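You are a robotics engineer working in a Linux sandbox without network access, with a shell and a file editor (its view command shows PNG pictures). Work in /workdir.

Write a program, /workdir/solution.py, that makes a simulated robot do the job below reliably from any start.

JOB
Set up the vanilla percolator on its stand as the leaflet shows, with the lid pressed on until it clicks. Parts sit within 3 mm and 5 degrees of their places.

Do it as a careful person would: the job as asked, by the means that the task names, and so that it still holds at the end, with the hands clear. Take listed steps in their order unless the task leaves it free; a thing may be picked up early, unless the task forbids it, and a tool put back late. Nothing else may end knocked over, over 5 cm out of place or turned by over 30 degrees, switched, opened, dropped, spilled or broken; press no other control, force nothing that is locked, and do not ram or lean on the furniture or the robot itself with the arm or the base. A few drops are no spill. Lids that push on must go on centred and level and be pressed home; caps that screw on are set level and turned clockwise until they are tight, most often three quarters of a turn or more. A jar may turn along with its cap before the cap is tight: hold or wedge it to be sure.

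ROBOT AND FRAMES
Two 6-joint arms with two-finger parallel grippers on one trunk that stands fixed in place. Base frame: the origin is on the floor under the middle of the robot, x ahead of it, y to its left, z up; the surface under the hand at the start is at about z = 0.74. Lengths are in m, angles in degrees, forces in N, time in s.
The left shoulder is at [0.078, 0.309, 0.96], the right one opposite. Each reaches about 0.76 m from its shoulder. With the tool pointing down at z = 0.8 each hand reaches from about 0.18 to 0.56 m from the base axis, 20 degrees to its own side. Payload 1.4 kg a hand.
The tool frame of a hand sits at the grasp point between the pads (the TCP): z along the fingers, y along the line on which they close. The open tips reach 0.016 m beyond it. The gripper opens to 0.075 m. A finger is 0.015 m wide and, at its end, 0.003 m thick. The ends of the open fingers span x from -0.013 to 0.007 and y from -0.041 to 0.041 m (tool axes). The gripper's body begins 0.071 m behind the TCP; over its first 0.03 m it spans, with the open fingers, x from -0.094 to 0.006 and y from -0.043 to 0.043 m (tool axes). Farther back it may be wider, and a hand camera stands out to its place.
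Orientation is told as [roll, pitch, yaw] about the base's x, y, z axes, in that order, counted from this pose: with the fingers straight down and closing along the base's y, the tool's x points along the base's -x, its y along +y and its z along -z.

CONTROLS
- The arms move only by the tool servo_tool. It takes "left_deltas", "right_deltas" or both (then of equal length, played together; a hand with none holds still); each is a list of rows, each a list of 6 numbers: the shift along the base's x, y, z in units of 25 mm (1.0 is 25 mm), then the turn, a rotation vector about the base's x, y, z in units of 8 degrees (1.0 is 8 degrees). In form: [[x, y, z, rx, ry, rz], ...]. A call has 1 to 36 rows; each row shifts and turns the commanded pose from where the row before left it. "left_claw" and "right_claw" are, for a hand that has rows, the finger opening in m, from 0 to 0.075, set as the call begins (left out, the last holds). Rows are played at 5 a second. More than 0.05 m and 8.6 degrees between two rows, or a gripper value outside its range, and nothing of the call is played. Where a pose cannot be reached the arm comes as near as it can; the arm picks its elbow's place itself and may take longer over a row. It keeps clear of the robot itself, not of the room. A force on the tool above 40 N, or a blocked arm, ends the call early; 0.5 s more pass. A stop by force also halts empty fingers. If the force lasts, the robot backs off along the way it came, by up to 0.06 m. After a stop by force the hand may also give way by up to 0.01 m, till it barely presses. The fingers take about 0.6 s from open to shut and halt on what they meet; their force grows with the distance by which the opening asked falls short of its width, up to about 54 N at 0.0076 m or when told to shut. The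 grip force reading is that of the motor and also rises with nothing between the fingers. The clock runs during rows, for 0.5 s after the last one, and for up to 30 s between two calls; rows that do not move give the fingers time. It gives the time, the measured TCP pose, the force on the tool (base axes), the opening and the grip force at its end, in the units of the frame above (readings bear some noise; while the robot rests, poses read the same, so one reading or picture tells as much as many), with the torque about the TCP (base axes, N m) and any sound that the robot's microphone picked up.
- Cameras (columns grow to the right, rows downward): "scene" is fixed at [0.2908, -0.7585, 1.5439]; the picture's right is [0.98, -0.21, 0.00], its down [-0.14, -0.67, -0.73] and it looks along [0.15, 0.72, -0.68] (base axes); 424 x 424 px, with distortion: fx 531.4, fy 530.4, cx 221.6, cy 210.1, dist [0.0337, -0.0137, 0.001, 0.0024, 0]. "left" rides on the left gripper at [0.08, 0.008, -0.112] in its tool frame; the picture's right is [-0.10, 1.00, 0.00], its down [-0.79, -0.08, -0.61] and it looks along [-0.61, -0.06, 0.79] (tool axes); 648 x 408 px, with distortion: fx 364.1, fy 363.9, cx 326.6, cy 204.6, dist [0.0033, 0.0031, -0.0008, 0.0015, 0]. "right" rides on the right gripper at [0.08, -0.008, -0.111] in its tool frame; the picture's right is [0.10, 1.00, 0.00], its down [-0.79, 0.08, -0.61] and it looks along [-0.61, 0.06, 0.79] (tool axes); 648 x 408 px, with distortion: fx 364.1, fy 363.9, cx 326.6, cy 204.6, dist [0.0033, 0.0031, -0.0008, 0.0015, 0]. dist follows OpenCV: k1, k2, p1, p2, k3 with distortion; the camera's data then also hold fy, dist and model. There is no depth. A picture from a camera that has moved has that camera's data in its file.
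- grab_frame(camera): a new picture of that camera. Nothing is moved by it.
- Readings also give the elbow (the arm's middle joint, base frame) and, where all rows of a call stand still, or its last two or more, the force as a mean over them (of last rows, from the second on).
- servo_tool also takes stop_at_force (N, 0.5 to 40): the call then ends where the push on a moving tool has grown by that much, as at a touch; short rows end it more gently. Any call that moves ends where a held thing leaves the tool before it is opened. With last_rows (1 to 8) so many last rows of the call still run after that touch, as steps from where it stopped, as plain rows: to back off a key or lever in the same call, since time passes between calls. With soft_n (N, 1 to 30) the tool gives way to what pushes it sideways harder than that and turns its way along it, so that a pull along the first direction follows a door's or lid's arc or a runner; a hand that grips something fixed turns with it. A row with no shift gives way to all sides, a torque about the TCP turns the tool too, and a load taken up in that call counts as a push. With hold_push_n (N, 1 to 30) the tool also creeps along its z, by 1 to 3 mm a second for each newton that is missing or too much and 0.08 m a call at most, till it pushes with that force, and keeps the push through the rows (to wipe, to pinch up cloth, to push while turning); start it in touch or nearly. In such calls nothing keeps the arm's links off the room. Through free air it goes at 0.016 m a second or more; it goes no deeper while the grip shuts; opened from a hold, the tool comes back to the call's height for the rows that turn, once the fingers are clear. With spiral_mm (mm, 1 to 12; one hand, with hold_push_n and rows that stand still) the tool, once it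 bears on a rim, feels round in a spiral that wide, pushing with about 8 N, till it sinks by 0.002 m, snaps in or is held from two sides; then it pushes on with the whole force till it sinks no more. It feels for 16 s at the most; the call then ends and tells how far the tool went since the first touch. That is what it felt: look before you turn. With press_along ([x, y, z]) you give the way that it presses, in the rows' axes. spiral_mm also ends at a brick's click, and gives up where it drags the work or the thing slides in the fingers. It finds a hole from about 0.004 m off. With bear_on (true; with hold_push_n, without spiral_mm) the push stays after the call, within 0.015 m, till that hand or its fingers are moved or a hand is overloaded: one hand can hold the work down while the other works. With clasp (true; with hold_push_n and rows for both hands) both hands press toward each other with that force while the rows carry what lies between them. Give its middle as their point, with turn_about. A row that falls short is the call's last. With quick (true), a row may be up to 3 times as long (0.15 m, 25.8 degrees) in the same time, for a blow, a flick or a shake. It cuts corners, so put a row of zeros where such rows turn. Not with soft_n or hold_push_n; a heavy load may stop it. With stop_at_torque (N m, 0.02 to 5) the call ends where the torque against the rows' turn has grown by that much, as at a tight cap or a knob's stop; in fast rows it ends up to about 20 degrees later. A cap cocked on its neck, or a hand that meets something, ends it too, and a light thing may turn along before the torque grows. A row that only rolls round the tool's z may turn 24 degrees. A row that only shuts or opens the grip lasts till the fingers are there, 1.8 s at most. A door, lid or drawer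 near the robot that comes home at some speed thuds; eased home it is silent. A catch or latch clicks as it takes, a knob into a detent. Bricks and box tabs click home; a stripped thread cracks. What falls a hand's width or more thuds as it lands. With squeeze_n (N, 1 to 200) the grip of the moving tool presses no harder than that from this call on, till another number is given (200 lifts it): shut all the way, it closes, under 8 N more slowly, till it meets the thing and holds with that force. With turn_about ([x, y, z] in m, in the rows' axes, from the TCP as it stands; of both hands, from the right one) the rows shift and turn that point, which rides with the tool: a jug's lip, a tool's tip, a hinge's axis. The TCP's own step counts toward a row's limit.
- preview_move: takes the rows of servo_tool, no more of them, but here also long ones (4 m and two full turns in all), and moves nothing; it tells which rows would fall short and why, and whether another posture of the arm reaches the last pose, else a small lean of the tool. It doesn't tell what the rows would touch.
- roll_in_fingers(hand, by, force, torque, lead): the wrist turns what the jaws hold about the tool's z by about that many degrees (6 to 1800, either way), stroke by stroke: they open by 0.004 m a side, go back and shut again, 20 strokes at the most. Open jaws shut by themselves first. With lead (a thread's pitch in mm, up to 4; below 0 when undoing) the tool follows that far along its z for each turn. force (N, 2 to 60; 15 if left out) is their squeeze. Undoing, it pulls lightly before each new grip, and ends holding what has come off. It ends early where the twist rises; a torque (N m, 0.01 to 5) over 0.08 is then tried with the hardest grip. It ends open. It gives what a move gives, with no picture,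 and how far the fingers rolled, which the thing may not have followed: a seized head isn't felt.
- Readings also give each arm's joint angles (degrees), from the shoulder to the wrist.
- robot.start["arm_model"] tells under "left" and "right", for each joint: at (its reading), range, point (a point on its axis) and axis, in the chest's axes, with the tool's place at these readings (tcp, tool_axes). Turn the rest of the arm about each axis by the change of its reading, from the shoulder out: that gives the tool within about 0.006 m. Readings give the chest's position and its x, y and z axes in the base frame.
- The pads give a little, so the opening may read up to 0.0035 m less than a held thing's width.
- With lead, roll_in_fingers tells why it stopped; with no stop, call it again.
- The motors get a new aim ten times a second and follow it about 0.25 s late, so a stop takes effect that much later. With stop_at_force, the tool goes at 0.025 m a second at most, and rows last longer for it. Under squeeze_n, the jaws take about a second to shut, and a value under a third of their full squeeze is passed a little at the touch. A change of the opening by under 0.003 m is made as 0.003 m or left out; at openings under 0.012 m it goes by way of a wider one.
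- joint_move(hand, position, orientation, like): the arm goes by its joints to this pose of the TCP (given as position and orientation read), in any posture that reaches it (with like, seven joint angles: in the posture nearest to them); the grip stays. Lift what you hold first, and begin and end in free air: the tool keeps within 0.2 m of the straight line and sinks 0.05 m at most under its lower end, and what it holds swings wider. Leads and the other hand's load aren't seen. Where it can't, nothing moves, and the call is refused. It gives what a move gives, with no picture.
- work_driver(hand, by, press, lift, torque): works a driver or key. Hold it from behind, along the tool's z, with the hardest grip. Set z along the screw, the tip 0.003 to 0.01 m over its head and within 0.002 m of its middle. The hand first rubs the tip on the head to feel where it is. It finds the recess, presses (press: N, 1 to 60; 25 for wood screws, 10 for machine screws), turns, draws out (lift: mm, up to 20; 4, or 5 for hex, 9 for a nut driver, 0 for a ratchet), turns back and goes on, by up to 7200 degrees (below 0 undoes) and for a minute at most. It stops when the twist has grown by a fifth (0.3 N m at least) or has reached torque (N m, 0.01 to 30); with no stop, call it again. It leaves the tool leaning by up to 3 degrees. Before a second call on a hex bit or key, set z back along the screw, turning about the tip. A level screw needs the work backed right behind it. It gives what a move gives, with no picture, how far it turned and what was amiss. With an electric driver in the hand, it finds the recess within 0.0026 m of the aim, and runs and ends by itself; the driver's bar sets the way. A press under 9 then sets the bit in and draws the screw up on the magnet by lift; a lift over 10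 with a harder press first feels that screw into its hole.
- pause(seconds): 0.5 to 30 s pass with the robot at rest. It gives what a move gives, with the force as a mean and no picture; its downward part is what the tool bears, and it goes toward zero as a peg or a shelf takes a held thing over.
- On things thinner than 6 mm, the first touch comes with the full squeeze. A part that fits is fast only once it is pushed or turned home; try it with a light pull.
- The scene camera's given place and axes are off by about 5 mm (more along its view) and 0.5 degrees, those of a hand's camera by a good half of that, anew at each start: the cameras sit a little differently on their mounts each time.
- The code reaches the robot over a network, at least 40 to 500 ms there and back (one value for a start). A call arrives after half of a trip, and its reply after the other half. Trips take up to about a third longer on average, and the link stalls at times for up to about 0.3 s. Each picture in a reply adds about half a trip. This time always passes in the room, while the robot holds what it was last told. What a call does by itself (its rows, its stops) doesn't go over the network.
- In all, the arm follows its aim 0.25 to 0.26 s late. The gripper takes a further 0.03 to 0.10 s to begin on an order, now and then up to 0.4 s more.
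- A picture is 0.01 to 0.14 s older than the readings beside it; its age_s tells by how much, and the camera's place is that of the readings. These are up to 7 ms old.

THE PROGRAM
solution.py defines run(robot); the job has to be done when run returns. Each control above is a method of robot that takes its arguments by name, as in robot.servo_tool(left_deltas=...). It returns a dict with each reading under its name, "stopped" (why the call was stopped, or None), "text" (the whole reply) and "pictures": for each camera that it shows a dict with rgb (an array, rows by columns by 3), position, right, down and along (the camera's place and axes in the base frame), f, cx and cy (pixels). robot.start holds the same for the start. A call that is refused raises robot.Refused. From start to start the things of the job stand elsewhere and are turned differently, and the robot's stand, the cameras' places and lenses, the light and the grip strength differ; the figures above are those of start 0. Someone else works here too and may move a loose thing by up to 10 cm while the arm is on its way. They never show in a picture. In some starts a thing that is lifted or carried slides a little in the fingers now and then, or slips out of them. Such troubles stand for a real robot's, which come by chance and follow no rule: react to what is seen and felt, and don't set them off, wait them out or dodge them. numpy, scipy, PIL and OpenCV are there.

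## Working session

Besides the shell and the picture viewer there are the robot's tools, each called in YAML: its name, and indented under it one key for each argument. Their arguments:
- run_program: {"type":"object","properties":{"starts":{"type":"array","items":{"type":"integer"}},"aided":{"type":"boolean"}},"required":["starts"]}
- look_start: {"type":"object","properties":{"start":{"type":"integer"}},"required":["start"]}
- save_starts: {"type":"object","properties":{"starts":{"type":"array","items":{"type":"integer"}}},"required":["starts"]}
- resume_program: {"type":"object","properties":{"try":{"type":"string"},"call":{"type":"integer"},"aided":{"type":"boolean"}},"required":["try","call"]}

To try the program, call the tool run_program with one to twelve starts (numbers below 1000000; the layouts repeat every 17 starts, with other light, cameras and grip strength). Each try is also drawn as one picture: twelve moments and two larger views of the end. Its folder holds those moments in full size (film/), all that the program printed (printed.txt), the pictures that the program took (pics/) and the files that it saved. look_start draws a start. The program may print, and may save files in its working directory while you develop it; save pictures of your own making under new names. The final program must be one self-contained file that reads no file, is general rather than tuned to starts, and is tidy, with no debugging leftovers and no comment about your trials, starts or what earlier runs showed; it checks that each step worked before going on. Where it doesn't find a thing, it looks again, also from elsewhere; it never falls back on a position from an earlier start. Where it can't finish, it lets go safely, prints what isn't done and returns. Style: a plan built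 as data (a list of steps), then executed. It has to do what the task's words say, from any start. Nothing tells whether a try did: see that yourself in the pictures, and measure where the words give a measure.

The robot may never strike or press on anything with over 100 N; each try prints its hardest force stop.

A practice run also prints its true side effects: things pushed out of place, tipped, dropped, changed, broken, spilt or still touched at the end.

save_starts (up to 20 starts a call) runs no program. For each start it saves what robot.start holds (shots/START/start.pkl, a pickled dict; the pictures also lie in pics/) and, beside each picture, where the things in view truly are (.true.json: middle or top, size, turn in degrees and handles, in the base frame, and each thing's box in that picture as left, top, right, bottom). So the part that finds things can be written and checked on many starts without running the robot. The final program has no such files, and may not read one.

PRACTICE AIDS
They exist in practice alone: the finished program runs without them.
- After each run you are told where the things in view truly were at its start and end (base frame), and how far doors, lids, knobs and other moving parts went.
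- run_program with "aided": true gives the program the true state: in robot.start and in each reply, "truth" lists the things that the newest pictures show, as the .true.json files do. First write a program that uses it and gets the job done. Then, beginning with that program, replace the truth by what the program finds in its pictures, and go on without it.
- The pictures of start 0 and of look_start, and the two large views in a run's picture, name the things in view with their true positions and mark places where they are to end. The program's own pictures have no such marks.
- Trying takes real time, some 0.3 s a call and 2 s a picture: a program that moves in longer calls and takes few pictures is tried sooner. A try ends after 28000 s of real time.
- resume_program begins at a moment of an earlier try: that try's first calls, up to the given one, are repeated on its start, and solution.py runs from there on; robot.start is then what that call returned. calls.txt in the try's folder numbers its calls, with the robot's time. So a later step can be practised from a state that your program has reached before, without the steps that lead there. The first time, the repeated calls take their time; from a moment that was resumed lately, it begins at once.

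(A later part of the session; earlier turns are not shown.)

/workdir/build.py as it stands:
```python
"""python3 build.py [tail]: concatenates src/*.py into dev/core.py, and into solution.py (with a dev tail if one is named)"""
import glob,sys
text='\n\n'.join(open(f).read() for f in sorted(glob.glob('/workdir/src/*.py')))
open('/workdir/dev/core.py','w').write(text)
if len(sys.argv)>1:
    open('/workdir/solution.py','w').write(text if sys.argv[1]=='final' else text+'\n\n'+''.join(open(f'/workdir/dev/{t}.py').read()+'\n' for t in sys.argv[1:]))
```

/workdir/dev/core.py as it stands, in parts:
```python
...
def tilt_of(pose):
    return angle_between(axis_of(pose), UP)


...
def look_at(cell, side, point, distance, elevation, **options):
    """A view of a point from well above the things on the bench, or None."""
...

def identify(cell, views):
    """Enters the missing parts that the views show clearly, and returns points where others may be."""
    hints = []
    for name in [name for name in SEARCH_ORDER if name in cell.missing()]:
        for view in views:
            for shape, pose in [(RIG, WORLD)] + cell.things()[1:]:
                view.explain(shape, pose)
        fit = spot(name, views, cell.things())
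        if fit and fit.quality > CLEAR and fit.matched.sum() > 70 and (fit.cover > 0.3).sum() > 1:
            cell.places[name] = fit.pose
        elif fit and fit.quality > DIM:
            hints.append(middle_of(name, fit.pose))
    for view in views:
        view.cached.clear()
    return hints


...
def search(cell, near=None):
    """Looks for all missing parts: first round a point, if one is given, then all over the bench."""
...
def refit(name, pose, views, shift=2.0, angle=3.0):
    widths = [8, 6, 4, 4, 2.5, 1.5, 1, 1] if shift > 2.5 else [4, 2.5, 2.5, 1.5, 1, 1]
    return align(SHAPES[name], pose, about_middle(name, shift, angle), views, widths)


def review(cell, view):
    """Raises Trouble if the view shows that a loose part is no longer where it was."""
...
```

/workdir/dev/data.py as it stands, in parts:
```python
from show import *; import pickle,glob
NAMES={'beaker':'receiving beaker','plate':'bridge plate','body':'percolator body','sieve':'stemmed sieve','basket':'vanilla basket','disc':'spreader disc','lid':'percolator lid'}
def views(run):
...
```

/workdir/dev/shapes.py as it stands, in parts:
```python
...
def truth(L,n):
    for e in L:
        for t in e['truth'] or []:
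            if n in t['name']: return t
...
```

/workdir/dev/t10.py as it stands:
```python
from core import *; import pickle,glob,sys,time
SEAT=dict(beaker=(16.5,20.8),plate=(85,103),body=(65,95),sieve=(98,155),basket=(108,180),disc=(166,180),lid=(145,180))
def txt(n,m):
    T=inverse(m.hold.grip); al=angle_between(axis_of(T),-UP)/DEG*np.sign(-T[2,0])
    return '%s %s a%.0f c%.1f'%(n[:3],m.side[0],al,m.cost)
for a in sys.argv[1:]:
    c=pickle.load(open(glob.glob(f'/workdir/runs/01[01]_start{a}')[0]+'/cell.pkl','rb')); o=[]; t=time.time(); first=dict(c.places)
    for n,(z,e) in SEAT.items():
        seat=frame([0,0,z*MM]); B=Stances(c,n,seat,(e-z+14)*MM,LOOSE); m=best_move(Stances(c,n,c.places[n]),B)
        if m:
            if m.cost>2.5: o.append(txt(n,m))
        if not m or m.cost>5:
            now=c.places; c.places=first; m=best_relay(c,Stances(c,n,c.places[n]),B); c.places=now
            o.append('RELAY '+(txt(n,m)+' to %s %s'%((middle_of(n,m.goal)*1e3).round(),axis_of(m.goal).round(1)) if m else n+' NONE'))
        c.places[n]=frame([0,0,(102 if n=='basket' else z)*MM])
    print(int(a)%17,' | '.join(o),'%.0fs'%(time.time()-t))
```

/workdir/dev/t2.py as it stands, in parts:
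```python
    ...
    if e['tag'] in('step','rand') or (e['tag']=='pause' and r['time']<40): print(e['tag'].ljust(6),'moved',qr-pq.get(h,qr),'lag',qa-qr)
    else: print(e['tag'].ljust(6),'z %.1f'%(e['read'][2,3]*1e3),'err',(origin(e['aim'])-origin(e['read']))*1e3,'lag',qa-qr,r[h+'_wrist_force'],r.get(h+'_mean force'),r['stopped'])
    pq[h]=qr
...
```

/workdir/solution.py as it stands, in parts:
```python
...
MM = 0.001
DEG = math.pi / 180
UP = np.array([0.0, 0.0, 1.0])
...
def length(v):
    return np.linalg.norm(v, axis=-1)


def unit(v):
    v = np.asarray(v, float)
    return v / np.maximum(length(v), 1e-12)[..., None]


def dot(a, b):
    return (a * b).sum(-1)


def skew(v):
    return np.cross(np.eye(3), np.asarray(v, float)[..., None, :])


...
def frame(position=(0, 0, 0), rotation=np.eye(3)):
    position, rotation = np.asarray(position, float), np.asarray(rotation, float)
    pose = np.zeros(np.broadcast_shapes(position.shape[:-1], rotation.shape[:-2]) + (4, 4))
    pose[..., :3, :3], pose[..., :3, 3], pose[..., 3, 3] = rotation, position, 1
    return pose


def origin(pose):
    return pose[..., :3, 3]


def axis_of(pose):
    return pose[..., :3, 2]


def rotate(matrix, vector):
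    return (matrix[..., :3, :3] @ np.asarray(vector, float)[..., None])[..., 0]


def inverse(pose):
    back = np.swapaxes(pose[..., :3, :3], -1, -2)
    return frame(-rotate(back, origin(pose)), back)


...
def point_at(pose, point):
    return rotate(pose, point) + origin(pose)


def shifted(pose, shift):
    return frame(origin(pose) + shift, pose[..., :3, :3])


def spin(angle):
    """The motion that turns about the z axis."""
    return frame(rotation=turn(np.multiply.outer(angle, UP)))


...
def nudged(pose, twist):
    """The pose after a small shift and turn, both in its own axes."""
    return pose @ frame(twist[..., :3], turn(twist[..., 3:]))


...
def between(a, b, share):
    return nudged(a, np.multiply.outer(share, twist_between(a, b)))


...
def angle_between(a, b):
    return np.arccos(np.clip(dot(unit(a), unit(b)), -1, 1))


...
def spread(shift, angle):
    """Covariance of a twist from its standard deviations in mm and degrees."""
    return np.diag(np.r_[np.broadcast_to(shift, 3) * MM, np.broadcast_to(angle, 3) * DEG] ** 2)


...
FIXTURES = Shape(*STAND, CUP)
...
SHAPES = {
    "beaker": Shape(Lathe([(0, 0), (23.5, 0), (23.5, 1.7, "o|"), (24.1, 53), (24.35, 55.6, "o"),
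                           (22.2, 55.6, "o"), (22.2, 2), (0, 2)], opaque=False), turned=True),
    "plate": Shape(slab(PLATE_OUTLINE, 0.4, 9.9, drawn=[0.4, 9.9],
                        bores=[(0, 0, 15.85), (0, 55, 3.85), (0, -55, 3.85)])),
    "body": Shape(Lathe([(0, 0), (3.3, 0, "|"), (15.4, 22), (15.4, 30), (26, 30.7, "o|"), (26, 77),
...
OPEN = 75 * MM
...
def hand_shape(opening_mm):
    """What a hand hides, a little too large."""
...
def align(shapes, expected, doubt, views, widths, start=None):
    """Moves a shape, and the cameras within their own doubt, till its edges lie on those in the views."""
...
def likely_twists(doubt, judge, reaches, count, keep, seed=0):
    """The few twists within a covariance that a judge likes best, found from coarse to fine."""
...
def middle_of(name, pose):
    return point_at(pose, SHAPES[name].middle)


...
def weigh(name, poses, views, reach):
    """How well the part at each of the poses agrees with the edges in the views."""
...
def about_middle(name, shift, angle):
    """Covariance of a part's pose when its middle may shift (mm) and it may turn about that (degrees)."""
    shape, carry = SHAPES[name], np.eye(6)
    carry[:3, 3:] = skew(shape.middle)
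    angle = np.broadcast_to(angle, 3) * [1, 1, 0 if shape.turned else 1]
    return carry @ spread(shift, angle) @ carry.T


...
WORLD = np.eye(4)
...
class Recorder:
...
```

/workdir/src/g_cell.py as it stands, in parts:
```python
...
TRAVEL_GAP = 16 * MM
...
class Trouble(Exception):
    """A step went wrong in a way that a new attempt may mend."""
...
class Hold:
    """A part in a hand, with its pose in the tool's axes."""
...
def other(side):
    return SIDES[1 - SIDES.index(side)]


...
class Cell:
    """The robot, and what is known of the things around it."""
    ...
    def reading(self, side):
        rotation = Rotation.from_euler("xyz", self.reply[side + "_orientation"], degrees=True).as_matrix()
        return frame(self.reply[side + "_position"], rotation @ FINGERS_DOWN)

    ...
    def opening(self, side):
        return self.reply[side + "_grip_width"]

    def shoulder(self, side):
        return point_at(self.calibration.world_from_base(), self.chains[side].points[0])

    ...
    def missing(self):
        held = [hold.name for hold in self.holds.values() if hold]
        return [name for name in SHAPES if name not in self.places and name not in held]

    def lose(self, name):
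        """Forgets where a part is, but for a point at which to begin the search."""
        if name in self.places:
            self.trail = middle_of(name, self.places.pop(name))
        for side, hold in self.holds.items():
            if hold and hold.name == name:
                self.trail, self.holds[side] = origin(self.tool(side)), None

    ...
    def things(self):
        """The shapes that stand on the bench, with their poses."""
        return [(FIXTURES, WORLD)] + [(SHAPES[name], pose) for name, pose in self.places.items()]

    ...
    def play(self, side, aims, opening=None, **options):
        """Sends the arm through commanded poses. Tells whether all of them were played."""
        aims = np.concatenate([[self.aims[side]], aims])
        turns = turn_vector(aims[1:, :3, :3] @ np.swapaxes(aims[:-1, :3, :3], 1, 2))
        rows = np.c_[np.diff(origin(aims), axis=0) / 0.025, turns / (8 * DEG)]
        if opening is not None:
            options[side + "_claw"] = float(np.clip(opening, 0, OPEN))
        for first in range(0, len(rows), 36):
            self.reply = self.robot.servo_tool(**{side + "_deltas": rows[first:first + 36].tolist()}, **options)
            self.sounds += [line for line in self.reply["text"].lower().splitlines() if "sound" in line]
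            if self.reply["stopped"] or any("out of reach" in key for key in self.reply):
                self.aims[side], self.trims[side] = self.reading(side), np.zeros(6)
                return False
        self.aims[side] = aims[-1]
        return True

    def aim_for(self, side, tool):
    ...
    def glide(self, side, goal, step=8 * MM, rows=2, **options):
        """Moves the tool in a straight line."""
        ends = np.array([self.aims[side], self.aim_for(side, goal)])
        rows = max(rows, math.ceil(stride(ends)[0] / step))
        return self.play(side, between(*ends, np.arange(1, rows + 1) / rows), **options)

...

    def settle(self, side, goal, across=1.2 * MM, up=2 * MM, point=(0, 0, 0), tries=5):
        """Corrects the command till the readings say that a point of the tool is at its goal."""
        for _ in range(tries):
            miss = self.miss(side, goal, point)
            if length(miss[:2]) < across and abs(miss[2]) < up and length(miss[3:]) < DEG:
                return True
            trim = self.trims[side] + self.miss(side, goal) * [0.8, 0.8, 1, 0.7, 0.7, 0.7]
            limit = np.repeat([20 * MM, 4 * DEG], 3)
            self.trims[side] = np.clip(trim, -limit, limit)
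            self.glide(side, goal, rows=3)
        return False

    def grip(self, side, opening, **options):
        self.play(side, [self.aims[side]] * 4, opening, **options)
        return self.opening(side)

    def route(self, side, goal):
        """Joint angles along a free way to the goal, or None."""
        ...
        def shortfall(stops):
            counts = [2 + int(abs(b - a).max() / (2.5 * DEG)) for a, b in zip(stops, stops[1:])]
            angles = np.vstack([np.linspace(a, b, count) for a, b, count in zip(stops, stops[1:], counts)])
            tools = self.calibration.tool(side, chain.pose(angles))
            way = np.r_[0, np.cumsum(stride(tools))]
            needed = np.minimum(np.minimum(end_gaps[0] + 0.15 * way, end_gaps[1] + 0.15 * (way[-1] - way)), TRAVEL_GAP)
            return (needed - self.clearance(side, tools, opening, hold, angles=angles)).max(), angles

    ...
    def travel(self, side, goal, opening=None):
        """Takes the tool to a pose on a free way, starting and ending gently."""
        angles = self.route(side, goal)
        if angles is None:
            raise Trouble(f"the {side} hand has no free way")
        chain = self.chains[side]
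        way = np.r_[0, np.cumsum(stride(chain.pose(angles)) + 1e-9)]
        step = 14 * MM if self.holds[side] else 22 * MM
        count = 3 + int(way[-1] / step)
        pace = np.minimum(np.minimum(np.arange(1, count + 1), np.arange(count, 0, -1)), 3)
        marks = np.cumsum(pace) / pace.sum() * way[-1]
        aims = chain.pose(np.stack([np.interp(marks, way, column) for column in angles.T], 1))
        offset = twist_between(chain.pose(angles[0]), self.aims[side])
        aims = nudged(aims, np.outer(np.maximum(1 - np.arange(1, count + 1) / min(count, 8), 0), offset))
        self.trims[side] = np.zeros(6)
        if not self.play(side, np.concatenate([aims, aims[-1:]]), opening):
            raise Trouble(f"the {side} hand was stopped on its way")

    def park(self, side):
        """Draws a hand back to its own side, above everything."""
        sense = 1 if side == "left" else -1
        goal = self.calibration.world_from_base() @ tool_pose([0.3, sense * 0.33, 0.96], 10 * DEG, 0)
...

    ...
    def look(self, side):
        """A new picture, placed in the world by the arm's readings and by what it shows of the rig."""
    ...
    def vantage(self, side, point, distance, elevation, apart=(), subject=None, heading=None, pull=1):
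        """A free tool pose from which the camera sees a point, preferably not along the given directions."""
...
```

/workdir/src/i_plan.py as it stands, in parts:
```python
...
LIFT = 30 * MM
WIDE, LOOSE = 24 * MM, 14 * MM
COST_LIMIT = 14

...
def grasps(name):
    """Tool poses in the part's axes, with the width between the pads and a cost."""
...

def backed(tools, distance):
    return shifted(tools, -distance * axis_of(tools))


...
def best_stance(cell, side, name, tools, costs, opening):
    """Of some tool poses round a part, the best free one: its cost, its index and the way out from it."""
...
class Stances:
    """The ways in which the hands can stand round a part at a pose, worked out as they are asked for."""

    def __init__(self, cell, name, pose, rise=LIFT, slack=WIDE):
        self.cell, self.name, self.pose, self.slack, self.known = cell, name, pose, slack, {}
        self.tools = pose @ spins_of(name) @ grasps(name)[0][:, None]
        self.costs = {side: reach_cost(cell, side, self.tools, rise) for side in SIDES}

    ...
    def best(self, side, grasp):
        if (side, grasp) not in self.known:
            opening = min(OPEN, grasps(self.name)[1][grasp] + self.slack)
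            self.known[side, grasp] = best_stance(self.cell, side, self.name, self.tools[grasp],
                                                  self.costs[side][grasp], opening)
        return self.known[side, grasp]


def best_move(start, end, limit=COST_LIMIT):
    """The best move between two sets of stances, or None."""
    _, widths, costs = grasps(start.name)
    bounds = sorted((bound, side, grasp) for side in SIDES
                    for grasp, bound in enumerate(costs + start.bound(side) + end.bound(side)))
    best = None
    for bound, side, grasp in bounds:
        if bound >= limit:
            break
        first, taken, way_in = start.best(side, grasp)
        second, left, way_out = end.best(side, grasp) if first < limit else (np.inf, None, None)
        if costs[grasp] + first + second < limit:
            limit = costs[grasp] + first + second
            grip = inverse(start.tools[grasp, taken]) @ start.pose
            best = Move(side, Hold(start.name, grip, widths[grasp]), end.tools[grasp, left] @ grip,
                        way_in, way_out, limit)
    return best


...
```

```bash
cd /workdir && python3 - <<'E'
p='/workdir/src/g_cell.py'; s=open(p).read()
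s=s.replace('''            if self.reply["stopped"] or any("out of reach" in key for key in self.reply):
                self.aims[side], self.trims[side] = self.reading(side), np.zeros(6)
                return False
        self.aims[side] = aims[-1]
        return True
''','''            self.aims[side] = aims[min(first + 36, len(rows))]
            stopped = self.reply["stopped"] or any("out of reach" in key for key in self.reply)
            if stopped:
                self.aims[side], self.trims[side] = self.reading(side), np.zeros(6)
            for hand, hold in self.holds.items():
                if hold and self.opening(hand) < hold.width - 6 * MM:
                    self.lose(hold.name)
                    raise Trouble(f"the {hold.name} slipped out of the fingers")
            if stopped:
                raise Trouble(f"the {side} hand was stopped")
''')
s=s.replace('''"""Sends the arm through commanded poses. Tells whether all of them were played."""''','''"""Sends the arm through commanded poses."""''')
s=s.replace("        return self.play(side, between(*ends","        self.play(side, between(*ends")
s=s.replace('''        if not self.play(side, np.concatenate([aims, aims[-1:]]), opening):
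            raise Trouble(f"the {side} hand was stopped on its way")
''','''        self.play(side, np.concatenate([aims, aims[-1:]]), opening)
''')
a=s.index('    def settle('); b=s.index('    def grip(')
s=s[:a]+'''    def trim(self, side, correction):
        limit = np.repeat([25 * MM, 4 * DEG], 3)
        self.trims[side] = np.clip(self.trims[side] + correction, -limit, limit)

    def settle(self, side, goal, across=1.2 * MM, above=2 * MM, below=2 * MM, point=(0, 0, 0), tries=5):
        """Corrects the command till the readings say that a point of the tool is at its goal."""
        for _ in range(tries):
            miss = self.miss(side, goal, point)
            level = -above < miss[2] < below
            if length(miss[:2]) < across and level and length(miss[3:]) < 1.2 * DEG:
                return
            self.trim(side, self.miss(side, goal) * [0.8, 0.8, not level or miss[2] < 0, 0.7, 0.7, 0.7])
            self.glide(side, goal, rows=3)

'''+s[b:]
s=s.replace('''            needed = np.minimum(np.minimum(end_gaps[0] + 0.15 * way, end_gaps[1] + 0.15 * (way[-1] - way)), TRAVEL_GAP)
''','''            ways = np.array([way, way[-1] - way])
            needed = np.maximum(end_gaps[:, None] + 0.15 * ways, np.minimum(end_gaps[:, None] + 0.6 * ways, 0))
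            needed = np.minimum(needed.min(0), TRAVEL_GAP)
''')
open(p,'w').write(s)
p='/workdir/src/i_plan.py'; s=open(p).read()
s=s.replace('''WIDE, LOOSE = 24 * MM, 14 * MM
''','')
s=s.replace('''def backed(''','''def wide(width):
    """The opening with which the fingers go round a part."""
    return min(OPEN, 1.25 * width + 10 * MM)


def loose(width):
    """The opening with which they leave it."""
    return min(OPEN, width + 14 * MM)


def backed(''')
s=s.replace("rise=LIFT, slack=WIDE):","rise=LIFT, opening=wide):").replace("self.cell, self.name, self.pose, self.slack, self.known = cell, name, pose, slack, {}","self.cell, self.name, self.pose, self.opening, self.known = cell, name, pose, opening, {}")
s=s.replace('''            opening = min(OPEN, grasps(self.name)[1][grasp] + self.slack)
            self.known[side, grasp] = best_stance(self.cell, side, self.name, self.tools[grasp],
                                                  self.costs[side][grasp], opening)''','''            self.known[side, grasp] = best_stance(self.cell, side, self.name, self.tools[grasp], self.costs[side][grasp],
                                                  self.opening(grasps(self.name)[1][grasp]))''')
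open(p,'w').write(s)
for p in('/workdir/dev/t10.py',):
    s=open(p).read().replace('LOOSE','loose'); open(p,'w').write(s)
E
cat > src/j_work.py <<'E'
# ---------------------------------------------------------------- handling the parts

SQUEEZE = 30
HOVER = 14 * MM


@dataclass(frozen=True)
class Step:
    """A part to be put in its place. Heights are in mm."""
    part: str
    onto: str | None = None  # the part on whose axis it sits; None: the stand
    height: float = 0  # of its seat over the origin of that part
    clear: float = 0  # over the seat, where it first comes near something
    gates: tuple = ()  # over the seat, where it has to enter a narrow opening
    drop: float = 0  # over the seat, where the fingers have to let go
    clicks: bool = False

    def seat(self, cell):
        if self.onto in cell.seated:
            return cell.places[self.onto] @ frame(UP * self.height * MM)
        below = next((step.seat(cell) for step in PLAN if step.part == self.onto), WORLD)
        return below @ frame(UP * self.height * MM)

    def stances(self, cell):
        seat = frame(origin(self.seat(cell)) + UP * self.drop * MM)
        return Stances(cell, self.part, seat, (self.clear - self.drop) * MM + HOVER, loose)


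def track(name, pose, doubt, views):
    """The fit of a part that ought to be near a pose, with a wider search if it is not."""
    fit = align(SHAPES[name], pose, doubt, views, [4, 4, 2.5, 2.5, 1.5, 1, 1])
    if fit.quality < 0.55:
        def judge(twists, reach):
            return weigh(name, nudged(pose, twists), views, reach)

        for twist in likely_twists(9 * doubt, judge, (20, 12, 9, 6, 3), 600, 3):
            rival = align(SHAPES[name], pose, 9 * doubt, views, [4, 2.5, 2.5, 1.5, 1, 1],
                          (nudged(pose, twist), [view.pose for view in views]))
            if rival.quality > fit.quality + 0.05 and rival.matched.sum() > 0.8 * fit.matched.sum():
                fit = rival
    return fit


def sight_load(cell, side, views):
    """Measures how a part sits in the fingers, and returns how far its origin was from where it seemed."""
    hold, tool = cell.holds[side], cell.tool(side)
    carry = np.kron(np.eye(2), hold.grip[:3, :3].T)
    carry[:3, 3:] = -hold.grip[:3, :3].T @ skew(origin(hold.grip))
    fit = track(hold.name, tool @ hold.grip, carry @ spread([2, 1, 2], [1.5, 4, 1.5]) @ carry.T, views)
    if fit.quality > 0.4 and fit.matched.sum() > 25:
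        hold.grip = inverse(tool) @ fit.pose
    return fit


def sight_rest(cell, name, views):
    """Measures a part that rests; it counts as lost if the views do not show it there."""
    fit = track(name, cell.places[name], about_middle(name, 1.5, 2), views)
    if fit.shown.sum() > 40 and fit.quality < 0.38:
        cell.lose(name)
        raise Trouble(f"the {name} is not where it was")
    shift = length(middle_of(name, fit.pose) - middle_of(name, cell.places[name]))
    cell.places[name] = fit.pose
    return shift


def take(cell, move):
    """Grips a part and lifts it."""
    side, name, width = move.side, move.hold.name, move.hold.width

    def grasp(share=0):
        return shifted(cell.places[name] @ inverse(move.hold.grip), share * move.way_in)

    ahead = -grasp()[:3, 0] + axis_of(grasp())
    views = [look_at(cell, side, middle_of(name, cell.places[name]), 0.25, 58 * DEG,
                     heading=math.atan2(ahead[1], ahead[0]))]
    views = [view for view in views if view]
    for view in views:
        review(cell, view)
        if sight_rest(cell, name, views) > 6 * MM:
            raise Trouble(f"the {name} has shifted")
    cell.travel(side, grasp(1), wide(width))
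    cell.settle(side, grasp(1), 3 * MM, 4 * MM, 3 * MM)
    try:
        for share in (0.3, 0):
            views.append(cell.look(side))
            review(cell, views[-1])
            pose = cell.places[name]
            if sight_rest(cell, name, views[-1:]) > 5 * MM:
                raise Trouble(f"the {name} has shifted")
            cell.places[name] = refit(name, pose, views).pose
            cell.glide(side, grasp(share), 5 * MM, 3)
            cell.settle(side, grasp(share), 1.5 * MM, (1.2 + 6 * share) * MM, 2 * MM)
        if not width - 4.5 * MM < cell.grip(side, 0, squeeze_n=SQUEEZE) < width + 2.5 * MM:
            cell.grip(side, wide(width))
            raise Trouble(f"the fingers missed the {name}")
    except Trouble:
        cell.glide(side, shifted(cell.tool(side), move.way_in))
        raise
    cell.holds[side] = Hold(name, inverse(cell.tool(side)) @ cell.places.pop(name), width)
    cell.glide(side, shifted(cell.tool(side), UP * (LIFT + 6 * MM)), 4 * MM)
    sight_load(cell, side, [cell.look(side)])


def post_observer(cell, side, name, pose):
    """Brings the free hand's camera to where it sees a held part from the side. Tells whether it is there."""
    mate, point = other(side), point_at(pose, [0, 0, 10 * MM])
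    own = unit((point - origin(cell.calibration.camera(side, cell.reading(side)))) * [1, 1, 0])
    across = np.cross(UP, own) * np.sign(dot(np.cross(UP, own), point - cell.shoulder(mate)))
    blockers = [(shape, place) for shape, place in cell.blockers(mate) if shape is not SHAPES[name]]
    tool = cell.vantage(mate, point, 0.26, 28 * DEG, subject=(SHAPES[name], pose, blockers),
                        heading=math.atan2(across[1], across[0]), pull=2)
    if tool is None or cell.route(mate, tool) is None:
        return False
    cell.travel(mate, tool)
    return True


class Descent:
    """A held part on its way down to its seat."""

    def __init__(self, cell, move, step, seat):
        self.cell, self.side, self.step, self.seat = cell, move.side, step, seat
        self.rotation, self.way_out, self.eyes = move.goal[:3, :3], move.way_out, [move.side]

    def goal(self, height):
        """The tool's pose with the part that far over its seat."""
        seat = self.seat()
        aim = min(height, max(self.step.gates, default=0) * MM)
        position = point_at(seat, UP * aim) + UP * (height - aim)
        return frame(position, self.rotation) @ inverse(self.cell.holds[self.side].grip)

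    def tip(self):
        return origin(self.cell.holds[self.side].grip)

    def height(self):
        return point_at(self.cell.tool(self.side), self.tip())[2] - origin(self.seat())[2]

    def views(self):
        """Fresh views, placed by the part on which this one is to sit."""
        cell, onto = self.cell, self.step.onto
        views = [cell.look(side) for side in self.eyes]
        if onto:
            fit = track(onto, cell.places[onto], about_middle(onto, 0.8, 1), views)
            if fit.quality > 0.45:
                cell.places[onto] = fit.pose
                for view, camera in zip(views, fit.cameras):
                    view.pose, view.doubt = camera, spread(0.1, 0.02)
        return views

    def hover(self, height, across):
        self.cell.glide(self.side, self.goal(height), 4 * MM, 3)
        self.cell.settle(self.side, self.goal(height), across, 1.5 * MM, 2.5 * MM, self.tip())

    def sink(self, height):
        """Goes down to a height, easing the part past a rim that it meets. Tells whether it got there."""
        cell, side, goal = self.cell, self.side, self.goal(height)
        floor = max(height, self.step.drop * MM)
        cell.glide(side, goal, 3 * MM, 3)
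        for nudge in range(6):
            miss = cell.miss(side, goal, self.tip())
            if self.height() < floor + (2.2 * MM if floor > height else 2.8 * MM):
                cell.trim(side, miss * [0.5, 0.5, 0.7, 0, 0, 0])
                return True
            stir = rotate(spin(2.4 * nudge), [0.5 * MM * nudge, 0, 0])
            cell.trim(side, np.r_[1.3 * miss[:2], -0.8 * MM, 0, 0, 0])
            cell.glide(side, shifted(goal, stir), rows=3)
        return False

    def lower(self, bottom):
        """Takes the part from over its place down to a height, measuring before each opening."""
        cell, step = self.cell, self.step
        stops = [self.height()] + [(gate + off) * MM for gate in step.gates for off in (4, -4.5)]
        stops = [stop for stop in stops if stop > bottom + 2 * MM] + [bottom]
        for top, low in zip(stops, stops[1:]):
            if any(abs(low - (gate + 4) * MM) < 1e-6 for gate in step.gates):
                for height in np.linspace(top, low, 1 + math.ceil(abs(top - low) / (15 * MM)))[1:-1]:
                    self.sink(height)
                self.hover(low, 1.5 * MM)
                sight_load(cell, self.side, self.views())
                cell.settle(self.side, self.goal(low), 0.7 * MM, 1.5 * MM, 3 * MM, self.tip(), 4)
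            else:
                for height in np.linspace(top, low, 1 + math.ceil(abs(top - low) / (15 * MM)))[1:]:
                    if not self.sink(height):
                        return False
        return True

    def run(self):
        cell, side, step = self.cell, self.side, self.step
        top = step.clear * MM + HOVER
        cell.park(other(side))
        cell.travel(side, self.goal(top))
        cell.settle(side, self.goal(top), 3 * MM, 5 * MM, 3 * MM, self.tip())
        if step.gates and post_observer(cell, side, step.part, cell.tool(side) @ cell.holds[side].grip):
            self.eyes.append(other(side))
        for _ in range(4):
            sight_load(cell, side, self.views())
            self.hover(top - 5 * MM, 1.5 * MM)
            if self.lower((step.drop - 1) * MM):
                return
            cell.trims[side][2] += 5 * MM
            cell.glide(side, self.goal(top + 6 * MM), 4 * MM)
        raise Trouble(f"the {step.part} does not go in")

    def let_go(self):
        cell, side, hold = self.cell, self.side, self.cell.holds[self.side]
        tool = cell.tool(side)
        cell.places[hold.name], cell.holds[side] = shifted(tool @ hold.grip, -UP * self.height()), None
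        cell.trim(side, -cell.miss(side, self.cell.calibration.tool(side, cell.aims[side])) * 0)
        cell.grip(side, loose(hold.width))
        cell.glide(side, shifted(tool, self.way_out), 5 * MM)


def assemble(cell, step):
    name = step.part
    move = best_move(Stances(cell, name, cell.places[name]), step.stances(cell))
    if move is None:
        raise Trouble(f"no hand can bring the {name} to its place")
    take(cell, move)
    descent = Descent(cell, move, step, lambda: step.seat(cell))
    descent.run()
    descent.let_go()
    sight_rest(cell, name, descent.views())
    cell.seated.append(name)
E
cat > src/k_run.py <<'E'
# ---------------------------------------------------------------- the job

PLAN = [Step("beaker", None, 16.3, clear=4.5, gates=(4.5,)),
        Step("plate", None, 85.2, clear=18, gates=(18,)),
        Step("body", "plate", -20, clear=30, gates=(10,)),
        Step("sieve", "body", 33, clear=57, gates=(57,)),
        Step("basket", "sieve", 4, clear=78, gates=(78, 53), drop=6),
        Step("disc", "sieve", 68, clear=14, gates=(14,)),
        Step("lid", "body", 80, clear=35, gates=(10,), clicks=True)]
E
cat > dev/log.py <<'E'
_log=open('log.txt','w'); _T0=time.time()
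def log(*a):
    _log.write(' '.join(str(x) for x in a)+'\n'); _log.flush()
def mm(v,k=1): return np.array2string(np.asarray(v)*1e3,precision=k,suppress_small=True,floatmode='fixed',separator=' ').replace('  ',' ')
def pose_txt(p): return '%s tilt %.1f'%(mm(origin(p)),tilt_of(p)/DEG)
def wrap(owner,name,after):
    f=owner[name] if isinstance(owner,dict) else getattr(owner,name)
    def g(*a,**k):
        r=f(*a,**k); after(r,*a,**k); return r
    owner.__setitem__(name,g) if isinstance(owner,dict) else setattr(owner,name,g)
G=globals(); CELL=[None]
def _play(self,side,aims,opening=None,_f=Cell.play,**o):
    CELL[0]=self; who=sys._getframe(1).f_code.co_name; who=who if who!='glide' else sys._getframe(2).f_code.co_name
    try: _f(self,side,aims,opening,**o)
    finally:
        r=self.reply; h=self.holds[side]; T=self.tool(side); extra=[l for l in r['text'].splitlines() if ':' in l and not l.startswith(('left_','right_','time','chest'))]
        log('#%d t%.0f %s %s n%d'%(self.robot.n,r['time'],side[0],who,len(aims)),(h.name+' '+pose_txt(T@h.grip)) if h else mm(origin(T)),'lag',mm(origin(self.reading(side))-origin(self.aims[side])),'F',r[side+'_wrist_force'],'w%.1f'%(self.opening(side)*1e3),'STOP '+str(r['stopped']) if r['stopped'] else '',*extra)
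Cell.play=_play
_fits=open('fits.pkl','wb')
def _track(fit,name,pose,doubt,views):
    who=sys._getframe(2).f_code.co_name
    log('  #%d %s %s q%.2f m%s/%s'%(CELL[0].robot.n,who,name,fit.quality,fit.matched.round().astype(int),fit.shown),pose_txt(fit.pose),'moved',mm(origin(fit.pose)-origin(pose)),'%.1fdeg'%(angle_between(axis_of(pose),axis_of(fit.pose))/DEG),'sd',mm(np.sqrt(np.diag(fit.doubt))[:3]),truth_txt(name,fit.pose))
    pickle.dump((CELL[0].robot.n,who,name,fit.pose,fit.cameras,[dict(v.__dict__,cached={},explained=[],rgb=cv2.imencode('.jpg',v.rgb,[1,95])[1],hand=(round(CELL[0].opening(v.side)/MM),v.hand[1]),blockers=[(key_of(s),p) for s,p in v.blockers]) for v in views]),_fits); _fits.flush()
def key_of(s):
    for k,v in SHAPES.items():
        if v is s: return k
    return 'FIXTURES' if s is FIXTURES else next(k for k in range(80) if hand_shape(k) is s)
NAMES={'beaker':'receiving beaker','plate':'bridge plate','body':'percolator body','sieve':'stemmed sieve','basket':'vanilla basket','disc':'spreader disc','lid':'percolator lid'}
STAND_AT=[None]
def truth_txt(name,pose):
    R=CELL[0].robot; t=R.truth.get(NAMES[name])
    if STAND_AT[0] is None and 'bridge plate' in R.truth: c=R.truth['bridge plate']['centre']; STAND_AT[0]=np.array([c[0]-.08,c[1]-.2,.748])
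    if not t or t['call']<R.n-1 or STAND_AT[0] is None: return ''
    return 'ERR '+mm(middle_of(name,pose)-(np.array(t['centre'])-STAND_AT[0]))+' truetilt %s'%t['tilt']
wrap(G,'track',_track)
wrap(G,'best_move',lambda m,a,b,*x:x or log('move',a.name,m and '%s a%.0f cost %.1f'%(m.side,angle_between(axis_of(inverse(m.hold.grip)),-UP)/DEG,m.cost)))
wrap(G,'identify',lambda h,cell,views:log('identify',len(views),'missing',cell.missing(),'hints',[mm(x,0) for x in h],{k:pose_txt(p) for k,p in cell.places.items() if k not in cell.seated}))
def _tr(self,*a): Exception.__init__(self,*a); log('TROUBLE',*a)
Trouble.__init__=_tr
E
cat > dev/x4.py <<'E'
def run(robot):
    robot=Recorder(robot); c=Cell(robot); CELL[0]=c
    try:
        search(c)
        for step in PLAN:
            for k in range(2):
                try:
                    log('=====',step.part)
                    if c.missing(): search(c,c.trail)
                    assemble(c,step); break
                except Trouble as t:
                    print(step.part,t)
                    if any(c.holds.values()) or k: raise
    except Exception:
        log(traceback.format_exc()); print(traceback.format_exc()[-300:])
    print(c.seated,c.sounds,round(time.time()-_T0),round(time.process_time()))
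E
python3 build.py rec log x4 && python3 -c "import ast;ast.parse(open('solution.py').read())"
```

```text
(no output)
```

run_program:
  starts: [58,59]
  aided: true

```text
start 58: the program ran to its end; ended at 196 s after 98 calls; force stops 0; side effects: none; picture: runs/012_start58/film.png
truly, at the start (base frame, m): receiving beaker middle [0.527, 0.291, 0.774], turned -125.0 degrees; bridge plate middle [0.59, 0.16, 0.76], turned -90.0 degrees; percolator body middle [0.437, 0.277, 0.793], turned 16.0 degrees; stemmed sieve middle [0.406, -0.139, 0.789], turned 51.0 degrees; vanilla basket middle [0.425, -0.29, 0.78], turned -141.0 degrees; spreader disc middle [0.625, -0.151, 0.754], turned 86.0 degrees; percolator lid middle [0.538, -0.296, 0.776], turned 81.0 degrees; percolator stand middle [0.51, -0.04, 0.799], turned -90.0 degrees; percolator board middle [0.53, -0.04, 0.76], turned -90.0 degrees
truly, at the end (base frame, m): receiving beaker middle [0.511, -0.04, 0.792], turned 152.0 degrees; bridge plate middle [0.51, -0.04, 0.839], turned -90.0 degrees; percolator body middle [0.486, 0.452, 0.767], turned 33.0 degrees; stemmed sieve middle [0.406, -0.139, 0.789], turned 51.0 degrees; vanilla basket middle [0.425, -0.29, 0.78], turned -141.0 degrees; spreader disc middle [0.625, -0.151, 0.754], turned 86.0 degrees; percolator lid middle [0.538, -0.296, 0.776], turned 81.0 degrees; cheesecloth middle [0.58, 0.459, 0.768], its own corners [[0.564, 0.44, 0.749], [0.523, 0.351, 0.745], [0.556, 0.523, 0.77], [0.62, 0.607, 0.741]], 21% lying open; stapler middle [0.51, -0.61, 0.916], turned 80.0 degrees; stapler arm middle [0.51, -0.609, 0.941], turned to -0.0 degrees (shut 0.0, open 9.0); percolator stand middle [0.51, -0.04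, 0.799], turned -90.0 degrees; percolator board middle [0.53, -0.04, 0.76], turned -90.0 degrees
truly, parts that move: stapler arm turns from 0 (shut) to 9 (open) degrees: -0 at the start, -0 to -0 on the way, -0 at the end
body the fingers missed the body
body the body has been moved
line 1909, in assemble
    take(cell, move)
    ~~~~^^^^^^^^^^^^
  File "solution.py", line 1769, in take
    review(cell, view)
    ~~~~~~^^^^^^^^^^^^
  File "solution.py", line 1497, in review
    raise Trouble(f"the {cell.missing()[0]} has been moved")
<run_path>.Trouble: the body has been moved

['beaker', 'plate'] [] 188 30

start 59: the program ran to its end; ended at 494 s after 275 calls; force stops 0; side effects: none; picture: runs/012_start59/film.png
truly, at the start (base frame, m): receiving beaker middle [0.425, 0.294, 0.773], turned 149.0 degrees; bridge plate middle [0.59, 0.16, 0.76], turned -90.0 degrees; percolator body middle [0.484, 0.089, 0.793], turned -114.0 degrees; stemmed sieve middle [0.41, -0.001, 0.789], turned 95.0 degrees; vanilla basket middle [0.401, -0.283, 0.78], turned -138.0 degrees; spreader disc middle [0.55, -0.155, 0.754], turned -80.0 degrees; percolator lid middle [0.544, -0.224, 0.776], turned 89.0 degrees; percolator stand middle [0.51, -0.04, 0.799], turned -90.0 degrees; percolator board middle [0.53, -0.04, 0.76], turned -90.0 degrees; cheesecloth middle [0.58, 0.459, 0.768], its own corners [[0.564, 0.44, 0.749], [0.523, 0.351, 0.744], [0.556, 0.523, 0.77], [0.62, 0.607, 0.741]], 21% lying open; tape dispenser middle [0.3, -0.6, 0.936], turned 90.0 degrees; stapler arm middle [0.51, -0.609, 0.941], turned to -0.0 degrees (shut 0.0, open 9.0)
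truly, at the end (base frame, m): receiving beaker middle [0.51, -0.041, 0.792], turned 66.0 degrees; bridge plate middle [0.51, -0.04, 0.839], turned -90.0 degrees; percolator body middle [0.511, -0.04, 0.859], turned -135.0 degrees; percolator lid middle [0.511, -0.04, 0.924], turned 110.0 degrees; percolator stand middle [0.51, -0.04, 0.799], turned -90.0 degrees; percolator board middle [0.53, -0.04, 0.76], turned -90.0 degrees; percolator leaflet middle [0.787, -0.07, 0.873], turned -90.0 degrees; cheesecloth middle [0.58, 0.459, 0.768], its own corners [[0.564, 0.44, 0.749], [0.523, 0.351, 0.744], [0.556, 0.523, 0.77], [0.62, 0.607, 0.741]], 21% lying open
truly, parts that move: stapler arm turns from 0 (shut) to 9 (open) degrees: -0 at the start, -0 to -0 on the way, -0 at the end
body the fingers missed the body
['beaker', 'plate', 'body', 'sieve', 'basket', 'disc', 'lid'] [] 520 40
```

```bash
cd /workdir; wc -l src/*.py dev/*.py; cat build.py
```

```text
   133 src/a_geom.py
    58 src/b_chain.py
   181 src/c_shapes.py
    97 src/d_models.py
   241 src/e_vision.py
   199 src/f2_find.py
   151 src/f_calib.py
   329 src/g_cell.py
   111 src/h_search.py
   171 src/i_plan.py
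   223 src/j_work.py
     9 src/k_run.py
    28 dev/base.py
    37 dev/calib.py
  1925 dev/core.py
     8 dev/data.py
   155 dev/edge0.py
    41 dev/errm.py
    47 dev/errm2.py
    25 dev/fing.py
    49 dev/fing2.py
    30 dev/kin.py
    39 dev/log.py
    10 dev/mkcells.py
    16 dev/mont.py
    12 dev/rec.py
    15 dev/replay.py
    46 dev/scan.py
    55 dev/sfm.py
    61 dev/shapes.py
    15 dev/show.py
     9 dev/t1.py
    16 dev/t10.py
    33 dev/t11.py
    14 dev/t12.py
    13 dev/t2.py
    10 dev/t3.py
    10 dev/t4.py
    13 dev/t5.py
    34 dev/t6.py
    15 dev/t7.py
    14 dev/t8.py
    21 dev/t9.py
    33 dev/x1.py
    34 dev/x2.py
    12 dev/x3.py
    16 dev/x4.py
    12 dev/zoom.py
  4826 total
"""python3 build.py [tail]: concatenates src/*.py into dev/core.py, and into solution.py (with a dev tail if one is named)"""
import glob,sys
text='\n\n'.join(open(f).read() for f in sorted(glob.glob('/workdir/src/*.py')))
open('/workdir/dev/core.py','w').write(text)
if len(sys.argv)>1:
    open('/workdir/solution.py','w').write(text if sys.argv[1]=='final' else text+'\n\n'+''.join(open(f'/workdir/dev/{t}.py').read()+'\n' for t in sys.argv[1:]))
```

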